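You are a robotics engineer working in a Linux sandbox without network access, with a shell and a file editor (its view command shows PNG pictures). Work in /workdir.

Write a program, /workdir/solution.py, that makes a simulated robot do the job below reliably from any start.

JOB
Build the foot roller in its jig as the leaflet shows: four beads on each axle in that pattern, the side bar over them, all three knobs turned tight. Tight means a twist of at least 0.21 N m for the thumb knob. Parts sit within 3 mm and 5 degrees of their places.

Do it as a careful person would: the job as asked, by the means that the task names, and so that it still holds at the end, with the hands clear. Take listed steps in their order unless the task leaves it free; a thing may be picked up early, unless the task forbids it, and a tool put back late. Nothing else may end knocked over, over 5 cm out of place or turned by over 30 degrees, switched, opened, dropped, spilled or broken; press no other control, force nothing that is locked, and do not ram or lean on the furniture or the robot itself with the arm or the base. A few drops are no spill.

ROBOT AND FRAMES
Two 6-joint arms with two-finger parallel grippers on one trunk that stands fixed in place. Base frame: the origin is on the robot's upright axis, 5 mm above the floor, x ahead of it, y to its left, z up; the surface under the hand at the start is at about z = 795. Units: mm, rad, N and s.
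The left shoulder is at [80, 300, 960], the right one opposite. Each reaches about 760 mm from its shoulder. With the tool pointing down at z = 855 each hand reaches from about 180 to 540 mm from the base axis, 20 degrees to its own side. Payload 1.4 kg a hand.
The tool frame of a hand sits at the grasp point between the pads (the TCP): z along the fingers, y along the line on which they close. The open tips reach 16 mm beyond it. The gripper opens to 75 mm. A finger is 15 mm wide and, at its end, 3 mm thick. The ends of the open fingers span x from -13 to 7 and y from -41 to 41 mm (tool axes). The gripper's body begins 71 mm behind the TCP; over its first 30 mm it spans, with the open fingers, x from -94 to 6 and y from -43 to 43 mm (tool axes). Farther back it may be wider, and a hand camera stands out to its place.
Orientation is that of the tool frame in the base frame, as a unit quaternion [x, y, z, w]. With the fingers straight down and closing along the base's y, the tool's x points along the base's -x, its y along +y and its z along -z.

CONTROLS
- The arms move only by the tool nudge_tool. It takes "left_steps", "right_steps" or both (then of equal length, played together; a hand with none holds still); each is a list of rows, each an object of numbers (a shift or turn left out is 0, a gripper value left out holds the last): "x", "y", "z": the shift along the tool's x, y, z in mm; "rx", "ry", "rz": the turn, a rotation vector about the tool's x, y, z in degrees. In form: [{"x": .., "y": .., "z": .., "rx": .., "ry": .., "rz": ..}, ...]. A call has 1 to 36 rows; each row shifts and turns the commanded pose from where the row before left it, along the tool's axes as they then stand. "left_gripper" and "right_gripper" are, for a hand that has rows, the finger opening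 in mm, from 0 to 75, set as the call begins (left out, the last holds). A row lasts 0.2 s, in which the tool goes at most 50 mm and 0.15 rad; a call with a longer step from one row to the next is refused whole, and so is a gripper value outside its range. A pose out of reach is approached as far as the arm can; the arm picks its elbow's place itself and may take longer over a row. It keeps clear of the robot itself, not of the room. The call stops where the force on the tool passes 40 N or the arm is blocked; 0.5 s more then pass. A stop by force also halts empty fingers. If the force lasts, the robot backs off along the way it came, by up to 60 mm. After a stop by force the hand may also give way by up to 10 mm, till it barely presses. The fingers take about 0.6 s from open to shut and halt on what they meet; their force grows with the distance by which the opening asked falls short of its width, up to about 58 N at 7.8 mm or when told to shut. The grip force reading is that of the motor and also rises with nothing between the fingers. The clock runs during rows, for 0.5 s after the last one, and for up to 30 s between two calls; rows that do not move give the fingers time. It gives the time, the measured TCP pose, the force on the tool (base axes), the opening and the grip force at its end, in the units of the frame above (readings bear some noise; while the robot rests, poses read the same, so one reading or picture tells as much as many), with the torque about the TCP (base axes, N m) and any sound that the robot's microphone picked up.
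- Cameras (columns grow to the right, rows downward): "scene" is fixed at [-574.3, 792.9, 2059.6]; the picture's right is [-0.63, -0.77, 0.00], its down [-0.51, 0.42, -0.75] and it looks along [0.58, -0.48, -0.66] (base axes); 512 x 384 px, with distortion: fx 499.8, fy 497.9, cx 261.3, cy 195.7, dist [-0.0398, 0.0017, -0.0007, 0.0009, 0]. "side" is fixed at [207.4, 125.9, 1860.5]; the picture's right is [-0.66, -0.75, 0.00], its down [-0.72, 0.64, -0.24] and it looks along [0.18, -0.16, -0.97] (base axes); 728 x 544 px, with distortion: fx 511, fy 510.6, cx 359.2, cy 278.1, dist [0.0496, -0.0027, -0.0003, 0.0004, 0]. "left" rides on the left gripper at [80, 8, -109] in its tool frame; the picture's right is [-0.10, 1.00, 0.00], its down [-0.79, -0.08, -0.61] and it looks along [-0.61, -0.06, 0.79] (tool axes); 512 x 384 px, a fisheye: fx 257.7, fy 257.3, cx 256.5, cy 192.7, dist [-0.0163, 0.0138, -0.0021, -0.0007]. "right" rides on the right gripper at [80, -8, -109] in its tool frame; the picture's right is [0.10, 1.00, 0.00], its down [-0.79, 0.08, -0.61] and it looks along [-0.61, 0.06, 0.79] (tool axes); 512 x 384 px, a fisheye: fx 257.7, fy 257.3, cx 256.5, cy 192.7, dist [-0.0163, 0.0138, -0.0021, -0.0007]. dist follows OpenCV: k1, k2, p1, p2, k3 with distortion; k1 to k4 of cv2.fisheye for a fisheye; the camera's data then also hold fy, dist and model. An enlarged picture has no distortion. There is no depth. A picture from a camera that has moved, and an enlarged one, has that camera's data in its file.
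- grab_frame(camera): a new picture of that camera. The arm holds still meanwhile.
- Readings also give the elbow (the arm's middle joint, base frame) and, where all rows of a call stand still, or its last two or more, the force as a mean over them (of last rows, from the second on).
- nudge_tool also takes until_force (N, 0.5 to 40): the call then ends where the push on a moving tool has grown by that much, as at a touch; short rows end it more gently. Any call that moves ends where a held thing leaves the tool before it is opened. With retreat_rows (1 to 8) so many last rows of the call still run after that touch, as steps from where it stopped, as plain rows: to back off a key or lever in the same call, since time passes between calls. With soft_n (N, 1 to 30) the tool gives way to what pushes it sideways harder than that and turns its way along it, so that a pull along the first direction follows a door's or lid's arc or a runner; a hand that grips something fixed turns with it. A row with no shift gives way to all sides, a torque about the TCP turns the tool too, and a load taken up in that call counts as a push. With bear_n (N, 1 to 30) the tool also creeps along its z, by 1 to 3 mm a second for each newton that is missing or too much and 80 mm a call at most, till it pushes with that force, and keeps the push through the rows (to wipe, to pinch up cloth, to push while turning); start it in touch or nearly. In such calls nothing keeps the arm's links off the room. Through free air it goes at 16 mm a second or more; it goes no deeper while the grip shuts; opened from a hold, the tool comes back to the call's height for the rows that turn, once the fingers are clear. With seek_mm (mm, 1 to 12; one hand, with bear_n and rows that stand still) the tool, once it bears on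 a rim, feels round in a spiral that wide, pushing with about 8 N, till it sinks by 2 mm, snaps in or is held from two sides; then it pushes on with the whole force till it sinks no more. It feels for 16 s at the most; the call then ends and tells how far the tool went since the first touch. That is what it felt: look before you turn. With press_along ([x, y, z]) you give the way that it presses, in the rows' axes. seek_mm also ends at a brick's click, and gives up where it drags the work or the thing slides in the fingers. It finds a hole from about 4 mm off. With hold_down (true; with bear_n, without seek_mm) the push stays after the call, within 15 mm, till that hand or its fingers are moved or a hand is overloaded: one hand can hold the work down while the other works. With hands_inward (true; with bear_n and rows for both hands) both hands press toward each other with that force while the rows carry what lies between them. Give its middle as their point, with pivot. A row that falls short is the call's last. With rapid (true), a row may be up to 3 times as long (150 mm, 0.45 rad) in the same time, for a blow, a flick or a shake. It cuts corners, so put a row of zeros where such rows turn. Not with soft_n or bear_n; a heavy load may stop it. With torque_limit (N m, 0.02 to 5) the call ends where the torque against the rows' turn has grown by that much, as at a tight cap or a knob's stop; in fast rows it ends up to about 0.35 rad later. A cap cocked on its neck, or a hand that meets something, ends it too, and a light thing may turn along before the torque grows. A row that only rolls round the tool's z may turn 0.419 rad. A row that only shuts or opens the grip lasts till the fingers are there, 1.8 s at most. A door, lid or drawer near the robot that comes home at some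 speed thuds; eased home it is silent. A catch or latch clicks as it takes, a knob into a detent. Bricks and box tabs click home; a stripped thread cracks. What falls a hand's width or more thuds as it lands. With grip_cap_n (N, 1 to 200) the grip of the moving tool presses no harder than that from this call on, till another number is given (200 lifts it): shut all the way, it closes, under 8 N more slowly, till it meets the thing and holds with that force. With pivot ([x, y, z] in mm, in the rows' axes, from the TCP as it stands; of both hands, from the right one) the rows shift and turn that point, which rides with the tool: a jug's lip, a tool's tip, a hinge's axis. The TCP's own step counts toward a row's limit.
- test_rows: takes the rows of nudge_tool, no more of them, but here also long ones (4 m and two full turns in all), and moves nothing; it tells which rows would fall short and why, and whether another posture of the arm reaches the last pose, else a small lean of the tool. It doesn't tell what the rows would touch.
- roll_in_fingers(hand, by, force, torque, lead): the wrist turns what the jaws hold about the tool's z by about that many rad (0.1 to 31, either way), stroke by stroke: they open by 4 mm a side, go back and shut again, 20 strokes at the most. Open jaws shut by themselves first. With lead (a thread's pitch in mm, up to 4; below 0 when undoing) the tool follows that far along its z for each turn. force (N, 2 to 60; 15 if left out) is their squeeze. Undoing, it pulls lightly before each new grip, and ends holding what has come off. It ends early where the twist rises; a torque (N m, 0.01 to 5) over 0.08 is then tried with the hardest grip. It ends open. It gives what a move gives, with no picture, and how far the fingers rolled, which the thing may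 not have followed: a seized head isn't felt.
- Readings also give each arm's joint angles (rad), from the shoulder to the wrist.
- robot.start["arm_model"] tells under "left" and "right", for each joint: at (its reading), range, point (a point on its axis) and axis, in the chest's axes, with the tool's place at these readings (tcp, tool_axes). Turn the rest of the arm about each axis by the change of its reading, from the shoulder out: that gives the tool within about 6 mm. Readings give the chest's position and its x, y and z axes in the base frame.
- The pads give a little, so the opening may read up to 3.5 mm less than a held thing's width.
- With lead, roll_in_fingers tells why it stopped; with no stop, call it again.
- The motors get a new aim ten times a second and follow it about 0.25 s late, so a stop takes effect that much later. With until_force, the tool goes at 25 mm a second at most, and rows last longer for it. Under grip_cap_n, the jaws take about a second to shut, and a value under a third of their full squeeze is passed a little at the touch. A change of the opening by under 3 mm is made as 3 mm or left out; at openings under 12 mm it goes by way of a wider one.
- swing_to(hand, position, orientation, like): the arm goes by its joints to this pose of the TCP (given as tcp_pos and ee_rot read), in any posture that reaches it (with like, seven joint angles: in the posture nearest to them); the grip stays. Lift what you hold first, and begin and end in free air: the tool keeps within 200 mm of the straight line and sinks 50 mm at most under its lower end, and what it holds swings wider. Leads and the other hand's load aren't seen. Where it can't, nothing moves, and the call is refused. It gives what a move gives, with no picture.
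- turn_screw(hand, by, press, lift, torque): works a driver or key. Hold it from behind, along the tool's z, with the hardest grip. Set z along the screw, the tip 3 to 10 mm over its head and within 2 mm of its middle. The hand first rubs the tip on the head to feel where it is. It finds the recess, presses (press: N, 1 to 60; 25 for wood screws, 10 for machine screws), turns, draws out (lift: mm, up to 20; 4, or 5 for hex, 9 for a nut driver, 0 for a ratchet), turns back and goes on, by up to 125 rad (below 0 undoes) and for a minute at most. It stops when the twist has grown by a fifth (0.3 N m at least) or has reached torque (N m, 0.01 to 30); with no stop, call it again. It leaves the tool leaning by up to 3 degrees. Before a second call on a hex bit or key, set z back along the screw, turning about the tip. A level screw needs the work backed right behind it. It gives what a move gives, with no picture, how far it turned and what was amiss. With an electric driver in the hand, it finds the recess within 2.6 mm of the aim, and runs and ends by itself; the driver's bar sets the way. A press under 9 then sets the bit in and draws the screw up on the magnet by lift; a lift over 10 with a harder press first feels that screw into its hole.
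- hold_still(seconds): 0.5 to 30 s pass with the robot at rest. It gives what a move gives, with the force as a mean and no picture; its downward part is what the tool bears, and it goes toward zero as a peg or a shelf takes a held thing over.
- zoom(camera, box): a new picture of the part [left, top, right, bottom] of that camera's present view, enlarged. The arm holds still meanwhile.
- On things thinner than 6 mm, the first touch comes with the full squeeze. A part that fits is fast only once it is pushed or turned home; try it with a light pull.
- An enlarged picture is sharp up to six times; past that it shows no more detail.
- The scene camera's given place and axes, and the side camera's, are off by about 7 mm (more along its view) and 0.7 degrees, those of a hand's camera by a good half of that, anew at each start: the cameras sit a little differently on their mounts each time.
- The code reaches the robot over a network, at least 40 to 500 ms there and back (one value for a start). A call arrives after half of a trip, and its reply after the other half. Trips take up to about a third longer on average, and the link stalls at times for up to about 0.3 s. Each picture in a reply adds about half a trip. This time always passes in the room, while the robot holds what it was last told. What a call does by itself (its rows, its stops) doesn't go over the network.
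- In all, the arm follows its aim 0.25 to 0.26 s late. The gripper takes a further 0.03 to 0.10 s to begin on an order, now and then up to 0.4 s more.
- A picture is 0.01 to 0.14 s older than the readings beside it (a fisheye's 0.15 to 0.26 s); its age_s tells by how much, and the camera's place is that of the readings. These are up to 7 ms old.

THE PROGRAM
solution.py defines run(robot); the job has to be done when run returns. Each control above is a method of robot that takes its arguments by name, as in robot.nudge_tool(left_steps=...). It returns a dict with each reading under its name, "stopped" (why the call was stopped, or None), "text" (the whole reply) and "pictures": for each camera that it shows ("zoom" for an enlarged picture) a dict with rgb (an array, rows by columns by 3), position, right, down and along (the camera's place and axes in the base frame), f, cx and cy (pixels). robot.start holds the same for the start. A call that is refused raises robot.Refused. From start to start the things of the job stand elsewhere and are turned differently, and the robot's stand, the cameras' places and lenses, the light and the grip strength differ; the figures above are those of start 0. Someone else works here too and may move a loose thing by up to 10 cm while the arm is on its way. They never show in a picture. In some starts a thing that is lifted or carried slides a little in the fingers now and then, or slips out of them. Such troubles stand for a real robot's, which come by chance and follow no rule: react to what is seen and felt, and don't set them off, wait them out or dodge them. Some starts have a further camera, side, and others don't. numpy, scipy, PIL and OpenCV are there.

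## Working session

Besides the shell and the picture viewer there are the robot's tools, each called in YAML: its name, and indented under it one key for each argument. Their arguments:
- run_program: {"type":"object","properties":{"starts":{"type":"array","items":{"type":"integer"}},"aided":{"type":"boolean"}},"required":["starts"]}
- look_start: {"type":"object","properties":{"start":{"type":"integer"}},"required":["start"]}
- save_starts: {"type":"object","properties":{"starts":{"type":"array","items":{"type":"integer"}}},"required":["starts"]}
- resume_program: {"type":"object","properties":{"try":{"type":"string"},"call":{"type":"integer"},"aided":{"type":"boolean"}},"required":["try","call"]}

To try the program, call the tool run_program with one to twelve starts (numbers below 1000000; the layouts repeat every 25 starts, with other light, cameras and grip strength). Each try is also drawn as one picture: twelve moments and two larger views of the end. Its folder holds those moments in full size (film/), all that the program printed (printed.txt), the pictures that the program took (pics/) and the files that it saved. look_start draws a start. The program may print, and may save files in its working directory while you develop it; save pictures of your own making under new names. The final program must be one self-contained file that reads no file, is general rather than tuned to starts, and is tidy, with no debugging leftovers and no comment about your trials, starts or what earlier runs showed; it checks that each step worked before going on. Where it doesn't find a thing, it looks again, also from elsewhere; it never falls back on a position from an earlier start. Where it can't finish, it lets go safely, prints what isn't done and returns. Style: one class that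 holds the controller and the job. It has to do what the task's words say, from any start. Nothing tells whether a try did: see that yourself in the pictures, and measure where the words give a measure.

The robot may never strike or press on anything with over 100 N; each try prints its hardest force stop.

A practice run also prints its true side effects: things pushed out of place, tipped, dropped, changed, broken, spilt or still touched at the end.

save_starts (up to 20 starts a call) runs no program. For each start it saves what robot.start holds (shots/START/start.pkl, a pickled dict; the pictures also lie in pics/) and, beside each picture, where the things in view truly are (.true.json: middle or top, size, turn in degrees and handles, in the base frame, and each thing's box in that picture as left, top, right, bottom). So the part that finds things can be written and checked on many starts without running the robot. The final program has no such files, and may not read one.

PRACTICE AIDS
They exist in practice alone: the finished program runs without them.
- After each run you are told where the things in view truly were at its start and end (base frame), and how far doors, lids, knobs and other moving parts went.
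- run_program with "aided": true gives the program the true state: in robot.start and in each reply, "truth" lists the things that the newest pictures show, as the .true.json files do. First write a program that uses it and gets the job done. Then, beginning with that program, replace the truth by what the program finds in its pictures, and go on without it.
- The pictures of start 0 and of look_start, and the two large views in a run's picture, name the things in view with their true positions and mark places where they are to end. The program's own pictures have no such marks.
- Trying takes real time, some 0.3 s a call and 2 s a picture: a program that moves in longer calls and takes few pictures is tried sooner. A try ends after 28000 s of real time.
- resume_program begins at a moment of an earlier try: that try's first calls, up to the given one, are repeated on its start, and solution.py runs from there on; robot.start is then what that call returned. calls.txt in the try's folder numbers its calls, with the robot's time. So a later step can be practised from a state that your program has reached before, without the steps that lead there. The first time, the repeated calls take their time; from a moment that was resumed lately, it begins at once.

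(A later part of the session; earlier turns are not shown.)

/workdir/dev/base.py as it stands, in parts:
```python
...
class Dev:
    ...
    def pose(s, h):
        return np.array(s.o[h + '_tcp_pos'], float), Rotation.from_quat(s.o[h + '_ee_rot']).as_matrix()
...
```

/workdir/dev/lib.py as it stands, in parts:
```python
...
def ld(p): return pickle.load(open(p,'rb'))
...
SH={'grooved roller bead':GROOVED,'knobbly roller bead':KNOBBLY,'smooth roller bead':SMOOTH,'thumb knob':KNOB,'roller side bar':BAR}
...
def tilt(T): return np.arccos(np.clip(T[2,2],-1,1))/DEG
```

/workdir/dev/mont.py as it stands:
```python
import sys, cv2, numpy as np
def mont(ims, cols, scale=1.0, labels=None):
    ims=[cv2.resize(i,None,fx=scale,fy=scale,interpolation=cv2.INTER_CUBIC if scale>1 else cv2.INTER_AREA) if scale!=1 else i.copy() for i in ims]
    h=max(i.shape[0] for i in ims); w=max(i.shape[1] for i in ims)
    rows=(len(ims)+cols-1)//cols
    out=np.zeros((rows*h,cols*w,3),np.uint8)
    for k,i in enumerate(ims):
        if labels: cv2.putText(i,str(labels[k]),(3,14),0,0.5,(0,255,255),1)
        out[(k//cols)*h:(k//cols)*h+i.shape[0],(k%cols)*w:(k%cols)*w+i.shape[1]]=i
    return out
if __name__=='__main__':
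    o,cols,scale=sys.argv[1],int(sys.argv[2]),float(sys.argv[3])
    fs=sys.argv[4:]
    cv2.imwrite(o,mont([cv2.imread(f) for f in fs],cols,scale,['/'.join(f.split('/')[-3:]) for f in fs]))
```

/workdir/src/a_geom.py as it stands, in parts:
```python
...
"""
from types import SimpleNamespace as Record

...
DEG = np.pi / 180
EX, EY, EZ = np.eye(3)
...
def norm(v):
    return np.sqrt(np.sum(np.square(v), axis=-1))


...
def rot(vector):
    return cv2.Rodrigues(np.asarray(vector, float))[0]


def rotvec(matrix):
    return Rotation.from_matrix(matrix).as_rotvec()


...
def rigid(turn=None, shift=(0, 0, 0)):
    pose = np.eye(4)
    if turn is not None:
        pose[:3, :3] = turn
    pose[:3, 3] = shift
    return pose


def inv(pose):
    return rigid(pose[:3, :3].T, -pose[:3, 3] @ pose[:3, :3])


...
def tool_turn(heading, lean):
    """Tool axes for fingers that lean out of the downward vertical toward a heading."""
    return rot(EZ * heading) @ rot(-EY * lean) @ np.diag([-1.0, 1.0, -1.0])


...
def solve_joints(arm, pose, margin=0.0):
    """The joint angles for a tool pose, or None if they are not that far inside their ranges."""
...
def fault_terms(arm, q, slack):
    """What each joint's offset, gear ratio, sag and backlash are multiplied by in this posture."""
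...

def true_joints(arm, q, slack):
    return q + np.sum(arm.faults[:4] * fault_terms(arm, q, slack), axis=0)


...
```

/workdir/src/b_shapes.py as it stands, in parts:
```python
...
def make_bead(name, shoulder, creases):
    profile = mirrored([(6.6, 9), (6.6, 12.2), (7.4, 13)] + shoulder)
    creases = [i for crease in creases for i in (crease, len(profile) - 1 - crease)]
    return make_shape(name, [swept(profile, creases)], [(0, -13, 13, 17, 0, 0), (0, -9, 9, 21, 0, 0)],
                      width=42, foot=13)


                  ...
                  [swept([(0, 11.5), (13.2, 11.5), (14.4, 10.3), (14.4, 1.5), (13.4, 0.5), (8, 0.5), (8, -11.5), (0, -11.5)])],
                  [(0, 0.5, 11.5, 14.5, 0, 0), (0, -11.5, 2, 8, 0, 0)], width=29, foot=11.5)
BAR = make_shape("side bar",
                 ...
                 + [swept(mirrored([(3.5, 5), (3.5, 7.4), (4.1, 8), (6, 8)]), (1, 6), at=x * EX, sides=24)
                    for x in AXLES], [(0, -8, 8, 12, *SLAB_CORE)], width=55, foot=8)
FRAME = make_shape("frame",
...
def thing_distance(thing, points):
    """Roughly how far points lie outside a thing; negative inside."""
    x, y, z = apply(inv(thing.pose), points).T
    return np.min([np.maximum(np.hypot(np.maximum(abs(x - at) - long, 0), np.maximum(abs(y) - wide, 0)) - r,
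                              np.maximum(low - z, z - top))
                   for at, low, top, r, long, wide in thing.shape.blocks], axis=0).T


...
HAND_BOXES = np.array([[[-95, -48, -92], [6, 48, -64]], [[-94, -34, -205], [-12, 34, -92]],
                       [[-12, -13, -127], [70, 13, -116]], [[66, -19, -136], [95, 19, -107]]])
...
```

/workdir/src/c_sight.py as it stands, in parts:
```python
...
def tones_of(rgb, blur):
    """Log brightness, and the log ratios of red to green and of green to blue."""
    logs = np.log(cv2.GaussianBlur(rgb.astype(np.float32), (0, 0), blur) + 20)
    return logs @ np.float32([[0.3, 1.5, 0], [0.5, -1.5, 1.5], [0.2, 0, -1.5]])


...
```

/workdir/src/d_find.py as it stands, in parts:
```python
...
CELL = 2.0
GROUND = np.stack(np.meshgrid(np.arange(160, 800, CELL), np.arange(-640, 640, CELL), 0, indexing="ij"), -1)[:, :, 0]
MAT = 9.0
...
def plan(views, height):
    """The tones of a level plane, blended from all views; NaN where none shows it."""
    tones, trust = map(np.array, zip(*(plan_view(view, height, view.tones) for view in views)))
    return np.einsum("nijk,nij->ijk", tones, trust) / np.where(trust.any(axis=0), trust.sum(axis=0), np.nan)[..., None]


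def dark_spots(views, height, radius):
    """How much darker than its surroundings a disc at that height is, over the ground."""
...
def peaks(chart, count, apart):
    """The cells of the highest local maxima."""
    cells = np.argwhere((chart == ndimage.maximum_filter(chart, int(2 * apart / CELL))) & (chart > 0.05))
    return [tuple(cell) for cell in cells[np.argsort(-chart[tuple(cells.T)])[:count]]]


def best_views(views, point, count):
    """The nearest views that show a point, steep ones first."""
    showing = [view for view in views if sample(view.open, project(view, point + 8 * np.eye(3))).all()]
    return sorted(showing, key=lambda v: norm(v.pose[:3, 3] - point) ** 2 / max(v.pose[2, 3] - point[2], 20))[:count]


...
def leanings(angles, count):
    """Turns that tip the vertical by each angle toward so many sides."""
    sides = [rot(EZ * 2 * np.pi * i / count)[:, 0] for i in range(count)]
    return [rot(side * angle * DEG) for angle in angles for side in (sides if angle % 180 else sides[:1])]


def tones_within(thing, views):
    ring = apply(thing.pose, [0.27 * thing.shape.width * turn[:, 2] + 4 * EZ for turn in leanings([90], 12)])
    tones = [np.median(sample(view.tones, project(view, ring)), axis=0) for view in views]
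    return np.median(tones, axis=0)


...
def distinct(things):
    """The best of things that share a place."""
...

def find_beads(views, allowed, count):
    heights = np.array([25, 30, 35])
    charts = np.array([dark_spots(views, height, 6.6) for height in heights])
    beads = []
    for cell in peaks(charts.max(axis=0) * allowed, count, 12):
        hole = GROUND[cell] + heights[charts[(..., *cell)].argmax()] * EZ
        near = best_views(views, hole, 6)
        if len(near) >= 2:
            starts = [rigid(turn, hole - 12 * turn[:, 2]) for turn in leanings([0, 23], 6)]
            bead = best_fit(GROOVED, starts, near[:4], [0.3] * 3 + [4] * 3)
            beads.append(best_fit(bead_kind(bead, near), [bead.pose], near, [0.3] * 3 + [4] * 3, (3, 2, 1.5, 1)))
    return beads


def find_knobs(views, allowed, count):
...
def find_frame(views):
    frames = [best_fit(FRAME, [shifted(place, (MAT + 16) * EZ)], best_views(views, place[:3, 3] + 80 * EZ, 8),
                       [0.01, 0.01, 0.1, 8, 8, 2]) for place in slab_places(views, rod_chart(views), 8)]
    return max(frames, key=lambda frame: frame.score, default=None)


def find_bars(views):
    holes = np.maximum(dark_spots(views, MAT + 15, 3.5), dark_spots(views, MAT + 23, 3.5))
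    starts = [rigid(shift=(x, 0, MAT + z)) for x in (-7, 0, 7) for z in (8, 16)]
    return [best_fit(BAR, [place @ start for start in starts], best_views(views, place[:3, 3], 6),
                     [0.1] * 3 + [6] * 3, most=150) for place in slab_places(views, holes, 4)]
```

```bash
cd /workdir; cat runs/012_*/log.txt
```

```text
[35 38] q 0 stair 7/2.4 6/0.0 7/2.6 6/0.2 7/2.5 6/0.1 8/0.4 9/3.6 7/0.1 8/4.3 5/0.1 7/0.0 8/3.7 6/0.1 4/0.0 3/-0.2 1/-0.5 0/0.0 -1/-2.0 -1/-0.0 -2/0.0 -3/-1.7 -3/-0.7 -4/-1.6 -4/0.4 -6/0.0 -7/-1.0 -8/-1.6 -8/-2.7 -7/0.0 -8/-2.7 -7/-1.7 -7/0.0 -8/-0.3
[46 66]    ramp lags (2,4,8,16,4 rows) -5.2 3.0 -0.0 -7.1 1.7 -7.5 4.6 -7.6 0.3 -6.2
[70 95]    pulses 1.7 1.3 1.4 0.3 -0.7 -0.1 -0.7 -1.6 -0.3 -0.4 1.2 -0.4 -0.6 0.4 -0.6 -0.8 0.9 0.8 -0.2 0.1 0.3 0.4 0.6 0.6
[105 131] q 1 stair 21/0.6 26/0.2 31/3.8 32/3.5 33/3.4 35/2.9 37/8.7 33/1.1 37/9.8 32/9.2 28/1.2 32/7.2 30/7.9 27/0.6 21/-0.7 17/-0.2 12/-0.2 7/-0.2 3/-0.1 -2/-0.2 -7/-0.0 -12/-0.1 -17/-0.1 -22/-0.1 -27/-0.3 -32/-0.7 -36/-9.2 -32/-0.1 -37/-6.1 -35/-3.1 -37/-10.7 -32/-0.2 -36/-10.5 -31/-0.2
[116 158]    ramp lags (2,4,8,16,4 rows) 19.7 -21.1 23.3 -19.0 27.3 -24.8 25.3 -26.2 26.8 -14.0
[140 188]    pulses 0.3 -0.2 0.6 0.3 -0.7 -0.1 -0.1 0.1 0.6 -0.6 0.6 -0.5 0.9 -0.2 -0.2 0.1 0.6 7.1 0.2 -0.7 7.1 1.4 -1.4 -4.2
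[175 224] q 2 stair -2/0.3 3/-0.2 8/6.7 6/4.2 7/14.0 -2/-1.2 4/10.0 -1/2.1 2/-2.0 9/16.5 -3/-1.3 4/1.3 7/8.9 4/0.1 -2/0.1 -7/-0.2 -11/-0.1 -16/-0.2 -21/-0.4 -26/-0.1 -31/-1.4 -34/-5.4 -34/-3.3 -36/-7.9 -33/-2.2 -35/-4.1 -36/-11.7 -30/-3.3 -31/-12.1 -24/-5.6 -24/-0.3 -28/-8.6 -25/-7.7 -22/-0.1
[186 251]    ramp lags (2,4,8,16,4 rows) -7.4 -35.5 1.1 -25.9 0.7 -32.3 -4.9 -37.7 -14.4 -28.7
[210 280]    pulses 13.4 8.2 0.1 0.1 27.9 10.7 1.3 -0.1 29.4 13.4 2.5 8.6 32.9 24.6 9.3 1.4 28.6 22.0 -1.6 -1.7 26.0 22.2 0.6 -5.5
[245 317] q 3 stair 7/-0.2 10/0.7 12/-0.0 15/-0.2 18/0.1 21/0.0 24/0.5 27/1.5 28/0.0 31/14.6 20/0.7 22/1.0 24/8.9 18/0.5 15/1.0 11/0.0 8/1.2 3/-1.3 2/0.0 -1/-0.1 -4/0.0 -7/-2.1 -8/-1.9 -9/-10.5 -2/-0.3 -4/-1.4 -6/-0.2 -9/-3.1 -9/0.0 -12/-3.8 -11/-0.6 -13/-1.4 -15/-12.3 -6/-1.0
[256 344]    ramp lags (2,4,8,16,4 rows) 20.7 -9.5 23.6 2.1 21.6 -6.3 23.2 -8.5 20.4 -14.8
[280 374]    pulses -1.3 0.0 -2.2 -4.3 0.0 0.1 -4.5 -2.7 -0.0 -0.0 -3.9 -5.4 -0.5 0.4 -8.8 -7.3 0.2 -0.2 -9.7 -2.0 -0.0 0.2 -8.4 -6.7
[315 410] q 4 stair 4/0.0 7/0.2 9/-0.1 11/0.0 14/-0.1 17/10.9 8/-0.5 11/0.0 14/-0.0 16/8.6 10/0.0 13/0.1 15/5.9 12/0.1 9/0.0 6/0.2 4/0.0 1/-2.2 1/0.0 -2/0.0 -4/-0.5 -6/0.0 -9/0.1 -11/-1.8 -12/0.2 -15/0.0 -17/-0.0 -20/-3.1 -19/-0.2 -21/-6.9 -17/-0.0 -19/-3.9 -18/-0.1 -20/-6.7
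[326 437]    ramp lags (2,4,8,16,4 rows) 13.5 -15.1 7.7 -15.7 4.6 -17.1 11.2 -15.6 9.5 -15.6
[350 467]    pulses 2.9 0.0 -0.0 0.1 -0.1 -0.0 -0.0 0.1 -0.0 0.0 -1.0 0.2 0.6 -0.0 -0.0 0.0 2.2 2.0 0.0 -1.6 6.6 8.9 -0.1 -1.5
[385 503] q 5 stair 4/1.9 5/0.0 7/0.0 10/3.4 9/2.0 9/0.0 12/0.0 14/7.0 10/0.2 12/0.0 14/8.6 8/0.4 10/0.0 13/0.0 10/-0.0 8/0.0 5/0.0 3/0.0 0/-0.3 -2/-1.5 -3/-0.0 -5/0.0 -8/0.0 -10/-0.4 -12/-6.7 -8/-0.2 -10/0.0 -13/0.0 -15/0.0 -18/-7.4 -13/-1.4 -14/0.0 -17/-8.2 -11/0.0
[396 530]    ramp lags (2,4,8,16,4 rows) 10.7 -10.5 9.3 -11.8 7.2 -10.7 9.3 -8.3 5.1 -11.9
[420 559]    pulses 0.3 0.1 0.0 0.0 1.5 0.4 0.0 0.0 -0.1 0.0 -1.9 0.0 1.4 0.5 -0.7 0.0 2.3 5.2 -3.3 -1.8 5.2 6.3 -2.9 -2.1
[35 42] q 0 stair 16/1.0 17/5.1 13/1.6 13/3.7 11/0.7 11/3.5 9/0.3 10/2.7 9/0.1 11/1.7 10/2.1 10/0.1 11/0.0 13/0.0 11/0.0 10/-0.1 8/0.0 7/-0.2 6/0.0 4/-0.8 3/-1.7 4/-0.7 3/2.1 -1/-2.4 0/-1.1 -0/-0.4 -1/-0.3 -3/-0.1 -4/-0.7 -5/-2.5 -4/-1.1 -4/-1.2 -5/-1.0 -5/-3.0
[46 70]    ramp lags (2,4,8,16,4 rows) 0.5 4.5 9.2 -1.5 4.3 -5.0 6.4 -3.0 3.5 -5.5
[70 102]    pulses 0.7 0.2 -0.7 0.0 0.3 -0.1 -1.6 -2.1 0.3 0.2 -0.4 -0.1 -0.5 0.2 -0.6 -1.5 -0.1 0.0 0.1 -0.5 -1.1 -0.3 -3.6 -3.8
[105 141] q 1 stair 17/-0.3 22/0.3 27/9.8 22/-0.4 28/10.2 22/-0.7 28/10.6 22/-0.1 27/10.0 23/-0.1 28/5.8 27/-0.7 33/14.5 23/-0.8 19/0.2 14/-0.4 9/-0.6 5/0.3 -1/-1.2 -4/1.0 -10/-1.3 -14/1.1 -20/-1.1 -24/-4.3 -25/0.7 -30/-0.1 -35/-10.8 -29/-0.1 -34/-16.9 -22/1.4 -29/-0.9 -33/0.8 -39/-14.8 -29/-0.1
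[116 169]    ramp lags (2,4,8,16,4 rows) 10.3 -20.7 25.4 -34.7 25.0 -27.5 18.6 -29.2 25.5 -22.3
[140 201]    pulses 1.8 -0.4 0.4 -0.4 0.4 -0.4 0.1 -0.1 -0.0 0.0 0.0 -0.2 0.1 -0.0 -0.2 0.0 -0.0 1.3 0.8 -0.9 6.3 1.1 -17.8 -10.8
[175 241] q 2 stair -11/-0.5 -5/3.1 -3/4.6 -3/4.3 -2/11.3 -8/3.0 -6/-0.4 -1/4.6 -1/0.1 4/7.5 2/0.1 7/15.7 -4/0.2 1/0.3 -5/0.2 -10/-1.0 -14/0.3 -19/0.0 -24/-0.2 -29/-3.6 -30/-0.3 -35/-15.5 -25/-5.9 -24/0.0 -29/-1.2 -32/-15.5 -22/-1.8 -25/-16.5 -14/-2.9 -16/-0.0 -21/-0.1 -26/-3.1 -28/-7.5 -25/-0.1
[186 269]    ramp lags (2,4,8,16,4 rows) -1.2 -32.8 -6.2 -30.7 -7.8 -37.2 -17.5 -18.9 0.2 -12.0
[210 301]    pulses 1.6 3.5 -1.4 0.3 18.3 21.7 13.3 17.1 21.7 8.9 -0.3 -0.0 23.4 14.0 5.3 4.4 16.4 28.7 0.1 -0.1 20.4 20.9 -6.1 -4.4
[245 340] q 3 stair 18/1.1 20/-0.0 23/0.4 26/0.0 29/9.8 22/-0.3 25/0.0 28/0.2 31/14.6 19/-0.0 22/-0.1 26/0.1 28/13.3 18/-1.0 16/0.0 13/-0.0 10/1.0 6/-1.2 4/0.0 1/-0.0 -2/-0.3 -4/0.3 -8/-0.1 -11/-3.6 -10/0.3 -13/-0.2 -16/0.0 -19/0.0 -22/-12.8 -12/-6.2 -9/0.2 -12/-2.3 -13/0.2 -16/0.0
[256 368]    ramp lags (2,4,8,16,4 rows) 16.9 -19.9 18.5 -16.4 32.8 -13.5 25.5 -15.4 37.6 -13.2
[280 400]    pulses -1.3 -0.2 -2.1 -0.2 0.0 0.0 -0.0 0.0 0.0 0.2 -3.3 -5.1 0.6 0.0 -4.0 -5.2 0.6 -0.0 -12.1 -4.4 1.1 0.0 -14.0 -10.0
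[315 440] q 4 stair 11/0.0 14/2.0 14/0.0 17/3.3 16/0.0 18/7.1 14/0.0 16/-0.4 19/4.0 18/2.6 18/0.0 20/11.5 11/0.0 13/-0.1 11/0.0 9/0.1 6/-2.0 6/0.0 3/-0.0 1/-0.1 -2/0.0 -4/-0.1 -7/-1.8 -7/0.0 -10/0.0 -12/0.0 -15/-0.1 -17/-8.2 -12/0.1 -14/0.0 -17/0.0 -19/-3.7 -18/0.1 -21/-10.1
[326 468]    ramp lags (2,4,8,16,4 rows) 13.4 -9.8 13.5 -11.4 6.7 -13.5 7.4 -13.6 13.4 -11.1
[350 500]    pulses 2.4 0.0 -0.5 0.0 -0.0 -0.0 0.0 -0.0 0.5 0.0 -0.0 0.0 2.0 1.5 -1.5 1.5 0.5 0.9 -0.0 0.0 2.0 2.0 -0.0 -2.0
[385 539] q 5 stair 4/0.0 6/0.0 9/0.0 11/-0.1 14/5.2 11/0.0 14/-0.0 16/0.0 19/5.4 16/1.3 17/0.0 19/12.8 9/0.0 12/-0.0 9/0.0 7/-0.1 4/-0.1 2/0.0 -1/-1.9 -1/0.0 -4/0.0 -6/0.5 -9/0.0 -12/-4.0 -10/-0.5 -12/-0.8 -14/0.0 -17/-5.6 -14/0.0 -16/-6.8 -12/0.0 -14/-5.4 -11/-1.6 -12/0.1
[396 567]    ramp lags (2,4,8,16,4 rows) 9.6 -13.6 14.3 -8.7 11.9 -11.1 7.2 -13.8 12.4 -12.4
[420 599]    pulses 1.5 -0.2 0.1 0.0 0.2 -0.1 -0.1 -0.0 0.2 -0.2 0.0 0.1 0.2 -0.2 0.0 -0.0 0.1 0.0 -1.5 -0.5 4.1 4.9 -7.0 -3.4
```

```bash
cd /workdir/dev; cat > t10.py <<'EOF'
from lib import *
np.set_printoptions(precision=1)
R={j:[] for j in range(6)}
for d in sorted(glob.glob('/workdir/runs/01[01]_*')):
  arms,data,moves=ld(d+'/data.pkl')
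  for k in (0,1):
    a=arms[k]; M=[m[2][k] for p,m in zip(moves,moves[1:]) if m[1]=='survey' and np.any(m[2][k][0]!=p[2][k][0])][1:]
    for j in range(6):
        X=np.array([(1000*(m[0]-m[1])[j],np.sign(m[1]-m[2])[j],fault_terms(a,m[1],0*m[1])[2,j],m[1][j]) for m in M if abs(m[1]-m[2])[j]>0.03]); R[j].append(X)
for j in range(6):
    X=np.vstack(R[j]); f=lambda X:np.c_[X[:,1],X[:,1]*abs(X[:,2]),np.ones(len(X)),X[:,2],X[:,3]]
    c=np.linalg.solve(f(X).T@f(X)+0.3*np.eye(5),f(X).T@X[:,0]); r=[x[:,0]-f(x)@c for x in R[j]]
    per=np.array([np.linalg.lstsq(f(x)[:,[0,2]],e,rcond=None)[0] for x,e in zip(R[j],r)])
    print(j,'load',X[:,2].min().round(1),X[:,2].max().round(1),'sgn,sgn*L,1,L,q',c,'rms',np.concatenate(r).std().round(1),'per-arm sd drag,bias',per.std(0))
print(fault_terms(a,solve_joints(a,rigid(tool_turn(0,42*DEG),[600,-330,1010])),np.zeros(6))[2])
EOF
python3 t10.py
```

```text
0 load 0.0 0.0 sgn,sgn*L,1,L,q [ 4.5  0.  -0.2  0.  -3.9] rms 2.8 per-arm sd drag,bias [0.6 0.7]
1 load 4.5 10.2 sgn,sgn*L,1,L,q [ 6.   1.7  3.4 -0.8  2.5] rms 4.4 per-arm sd drag,bias [0.9 1.7]
2 load 4.2 5.8 sgn,sgn*L,1,L,q [-1.1  2.8 -6.8 -1.6  7.1] rms 6.7 per-arm sd drag,bias [1.4 2.4]
3 load -0.3 1.0 sgn,sgn*L,1,L,q [ 6.7  9.4 -4.3  3.2  5. ] rms 4.6 per-arm sd drag,bias [2.  1.3]
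4 load -0.4 0.4 sgn,sgn*L,1,L,q [ 9.9  5.3  0.1 -4.7  5.5] rms 2.6 per-arm sd drag,bias [1.8 0.7]
5 load 0.0 0.0 sgn,sgn*L,1,L,q [ 9.6  0.  -0.1  0.   0.7] rms 3.2 per-arm sd drag,bias [1.2 1.5]
[ 0.  10.2  5.8  1.1  0.   0. ]
```

```bash
cd /workdir && python3 - <<'EOF'
s=open('src/a_geom.py').read()
s=s.replace('''def true_joints(''','''def friction(arm, q):
    """How far each joint trails its aim: the part that stays, and the part that opposes its motion."""
    load = abs(fault_terms(arm, q, arm.slack)[2])
    return (([0, -2, -17, -2, 0, 0] + q * [-4, 0, 8, 4, 5, 0]) / 1000,
            ([4.5, 6, 3, 7, 10, 9.6] + load * [0, 1.7, 2, 9, 5, 0]) / 1000)


def true_joints(''')
open('src/a_geom.py','w').write(s)
s=open('src/b_shapes.py').read()
s=s.replace('width=42, foot=13)','width=42, foot=13, rise=6, squeeze=30)').replace('width=29, foot=11.5)','width=29, foot=11.5, rise=9, squeeze=20)').replace('width=55, foot=8)','width=55, foot=8, rise=6, squeeze=55)')
s+='''

def hand_outline(gap):
    """The points of the hand that can come lowest, in tool axes."""
    tips = [(x, side * (gap / 2 + y), 14) for x in (-6, 6) for y in (0, 3) for side in (-1, 1)]
    return np.vstack([tips] + [list(product(*box.T)) for box in HAND_BOXES[:2]]
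                     + [(80 + 15 * np.cos(a), y, -121 + 15 * np.sin(a)) for a in (0, np.pi / 2) for y in (-19, 19)])
'''
open('src/b_shapes.py','w').write(s)
s=open('src/a_geom.py').read()
s=s.replace('from types import','from itertools import product\nfrom types import')
open('src/a_geom.py','w').write(s)
s=open('src/d_find.py').read()
s=s.replace('''def find_beads(views, allowed, count):
    heights = np.array([25, 30, 35])
    charts = np.array([dark_spots(views, height, 6.6) for height in heights])
    beads = []
    for cell in peaks(charts.max(axis=0) * allowed, count, 12):
        hole = GROUND[cell] + heights[charts[(..., *cell)].argmax()] * EZ
        near = best_views(views, hole, 6)
        if len(near) >= 2:
            starts = [rigid(turn, hole - 12 * turn[:, 2]) for turn in leanings([0, 23], 6)]
''','''def find_beads(views, allowed, count):
    """Beads by their dark bores, and the pink ones also by their colour."""
    heights = np.array([25, 30, 35])
    charts = np.array([dark_spots(views, height, 6.6) for height in heights])
    pink = cv2.GaussianBlur(np.nan_to_num(plan(views, 20) @ [0, 1, -1]), (0, 0), 5) - 0.5
    hints = [(GROUND[cell] + heights[charts[(..., *cell)].argmax()] * EZ, 12)
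             for cell in peaks(charts.max(axis=0) * allowed, count, 12)]
    hints += [(GROUND[cell] + 20 * EZ, 0) for cell in peaks(pink * allowed, count // 5, 20)]
    beads = []
    for point, over_middle in hints:
        near = best_views(views, point, 6)
        if len(near) >= 2:
            starts = [rigid(turn, point - over_middle * turn[:, 2]) for turn in leanings([0, 23], 6)]
''')
s+='''

def find_mat(views, frame):
    """How far inside the edge of the grey mat round the jig each cell of the ground lies."""
    warmth = plan(views, MAT)[..., 1:].sum(axis=2)
    away = norm((GROUND - frame.pose[:3, 3] + 70 * EX)[..., :2] / [110, 250])
    grey = (warmth < (np.nanpercentile(warmth[away < 1], 30) + np.nanmedian(warmth[away > 1.6])) / 2) & (away < 2.2)
    patches, _ = ndimage.label(ndimage.binary_opening(grey, iterations=4))
    cells = np.argwhere(patches == np.bincount(patches[away < 1])[1:].argmax() + 1)
    middle, size, angle = cv2.minAreaRect(GROUND[tuple(cells.T)][:, :2].astype(np.float32))
    return np.min(np.divide(size, 2) - abs((GROUND - [*middle, 0]) @ rot(EZ * angle * DEG))[..., :2], axis=2)


def chart_at(chart, points):
    cells = np.clip(np.round((points - GROUND[0, 0])[..., :2] / CELL), 0, np.array(chart.shape) - 1).astype(int)
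    return chart[cells[..., 0], cells[..., 1]]


def find_clutter(spots, mat, things):
    """Points on and under whatever else stands on the table."""
    spots = spots[(spots[:, 2] > 18) & (spots[:, 2] < 125) & (chart_at(mat, spots) < 0) & (spots[:, 0] > 250)]
    spots = spots[np.min([thing_distance(thing, spots) for thing in things], axis=0) > 10]
    spots = spots[np.sum(norm(spots[:, None] - spots) < 25, axis=1) >= 3]
    return np.vstack([spots * [1, 1, part] for part in (1, 0.75, 0.5, 0.25)])
'''
open('src/d_find.py','w').write(s)
s=open('dev/lib.py').read()
s+='''
def rviews(d):
    V=ld(d+'/views.pkl')
    for v in V: v.tones=tones_of(v.rgb,1.1 if v.fisheye is None else .6)
    return V
def untone(im): return np.clip(np.exp(np.nan_to_num(im)@np.linalg.inv(np.float32([[0.3, 1.5, 0], [0.5, -1.5, 1.5], [0.2, 0, -1.5]])))-20,0,255).astype(np.uint8)[:,:,::-1].copy()
def cellxy(p): return (int((p[1]+640)/2),int((p[0]-160)/2))
'''
open('dev/lib.py','w').write(s)
EOF
cat > dev/t7.py <<'EOF'
from lib import *
import time
ims=[]
for d in sys.argv[1:]:
    d='/workdir/runs/'+d; arms,(sp,th),_=ld(d+'/data.pkl'); V=[v for v in rviews(d) if v.tag=='survey']
    t0=time.time()
    F=find_frame(V); mat=find_mat(V,F); al=(mat>-170)&(thing_distance(F,GROUND+20*EZ)>10)
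    B=find_beads(V,al,40); K=find_knobs(V,al,14); R=find_bars(V); t3=time.time()
    print('==',d[-8:],round(t3-t0),'frame',F.pose[:3,3],round(F.score,2),rotvec(F.pose[:3,:3])/DEG,'bars',np.array([r.score for r in R]),'mat half',mat.max().round(1))
    bar=[t for t in th if 'bar' in t['name']][0]; off=max(R,key=lambda r:r.score).pose[:3,3]-bar['centre']
    D=distinct(B+K+R); used=[]; line=[]
    for t in th:
        t['c']=t['centre']+off
        e=min(D,key=lambda d:norm(d.pose[:3,3]-t['c']))
        if norm(e.pose[:3,3]-t['c'])>12: print('  MISSING',t['name'],t['c'],t['tilt']); continue
        used.append(id(e)); e.t=t
        if e.shape is not SH[t['name']] or abs(tilt(e.pose)-t['tilt'])>5: print('  WRONG',t['name'],e.shape.name,t['c'],t['tilt'],tilt(e.pose),e.score)
        line.append('%s%.2f'%(e.shape.name[0],e.score))
    print('  ',' '.join(sorted(line)),'| false',' '.join('%s%.2f'%(e.shape.name[0],e.score) for e in [e for e in D if id(e) not in used][:5]))
    im=untone(plan(V,9)); im[abs(mat)<1]=(0,255,0)
    for p in find_clutter(sp,mat,[e for e in D if e.score>.4]): cv2.circle(im,cellxy(p),1,(255,0,0),-1)
    for e in D:
        if e.score>.3: cv2.circle(im,cellxy(e.pose[:3,3]),12,(0,255,0) if id(e) in used else (0,0,255)); cv2.putText(im,'%s%.0f'%(e.shape.name[0],e.score*100),cellxy(e.pose[:3,3]+[0,25,0]),0,.35,(0,0,0))
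    ims.append(im)
    pickle.dump((F.pose,[(e.shape.name,e.pose,e.score,getattr(e,'t',None),tones_within(e,best_views(V,e.pose[:3,3],6) or V[:1])) for e in D],mat),open(d+'/found.pkl','wb'))
cv2.imwrite(f'/workdir/v/a_{sys.argv[1]}.png',mont(ims,1,1.4))
EOF
cd dev; export OMP_NUM_THREADS=1; python3 t7.py 010_start0 011_start1 011_start5 > /tmp/o1 2>&1 & python3 t7.py 011_start8 011_start12 011_start23 > /tmp/o2 2>&1; wait; cat /tmp/o1 /tmp/o2; python3 mont.py ../v/a.png 2 1 ../v/a_010_start0.png ../v/a_011_start8.png
```

```text
== 0_start0 25 frame [447.92 -36.21  24.34] 0.58 [-0.69 -0.52 91.44] bars [0.56 0.19 0.34 0.17] mat half 135.5
   g0.46 g0.46 g0.49 g0.58 g0.61 g0.63 k0.70 k0.70 k0.72 k0.76 s0.56 s0.65 s0.72 t0.63 t0.64 t0.72 | false g0.39 g0.39 t0.30 g0.28 t0.23
== 1_start1 26 frame [477.85 -28.27  22.92] 0.6 [-0.6  -0.35 91.05] bars [0.56 0.17 0.18 0.16] mat half 148.3
   g0.52 g0.53 g0.57 g0.58 g0.59 g0.59 k0.61 k0.67 k0.69 k0.74 s0.56 s0.65 s0.69 t0.59 t0.60 t0.67 | false g0.33 s0.28 s0.26 t0.22 g0.21
== 1_start5 26 frame [550.69 -45.19  23.06] 0.61 [-0.45 -0.32 89.91] bars [0.65 0.17 0.38 0.18] mat half 146.0
   g0.55 g0.56 g0.59 g0.60 g0.67 g0.67 k0.66 k0.69 k0.72 k0.80 s0.65 s0.80 s0.80 t0.64 t0.68 t0.71 | false g0.49 s0.39 g0.38 s0.38 t0.29
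== 1_start8 25 frame [431.84 -10.86  23.93] 0.59 [-0.32 -0.14 90.79] bars [0.59 0.2  0.16 0.13] mat half 139.3
  WRONG thumb knob thumb knob [ 219.16 -171.46   14.57] 95 126.91204645413508 0.33362004102348897
   g0.53 g0.57 g0.61 g0.62 g0.63 g0.67 k0.67 k0.74 k0.79 k0.79 s0.59 s0.70 s0.84 t0.33 t0.62 t0.72 | false t0.34 s0.29 g0.28 t0.25 t0.23
== _start12 27 frame [554.23   5.9   23.29] 0.58 [-0.67 -0.36 86.58] bars [0.58 0.37 0.13 0.13] mat half 136.1
  WRONG knobbly roller bead knobbly bead [634.72 151.29  22.04] 0 6.189419376517721 0.6707542039681891
  WRONG thumb knob thumb knob [ 546.72 -170.71   20.04] 0 13.896602566756679 0.6164508197213866
   g0.42 g0.49 g0.49 g0.50 g0.55 g0.55 k0.55 k0.61 k0.67 k0.73 s0.58 s0.61 s0.67 t0.57 t0.62 t0.67 | false s0.37 g0.36 t0.25 t0.22 t0.22
== _start23 26 frame [572.45 -33.16  23.25] 0.67 [-0.28 -0.14 94.1 ] bars [0.61 0.39 0.38 0.39] mat half 134.7
   g0.55 g0.60 g0.64 g0.69 g0.71 g0.72 k0.62 k0.72 k0.72 k0.77 s0.61 s0.80 s0.85 t0.69 t0.74 t0.74 | false g0.51 g0.44 s0.38 t0.35 s0.27
```

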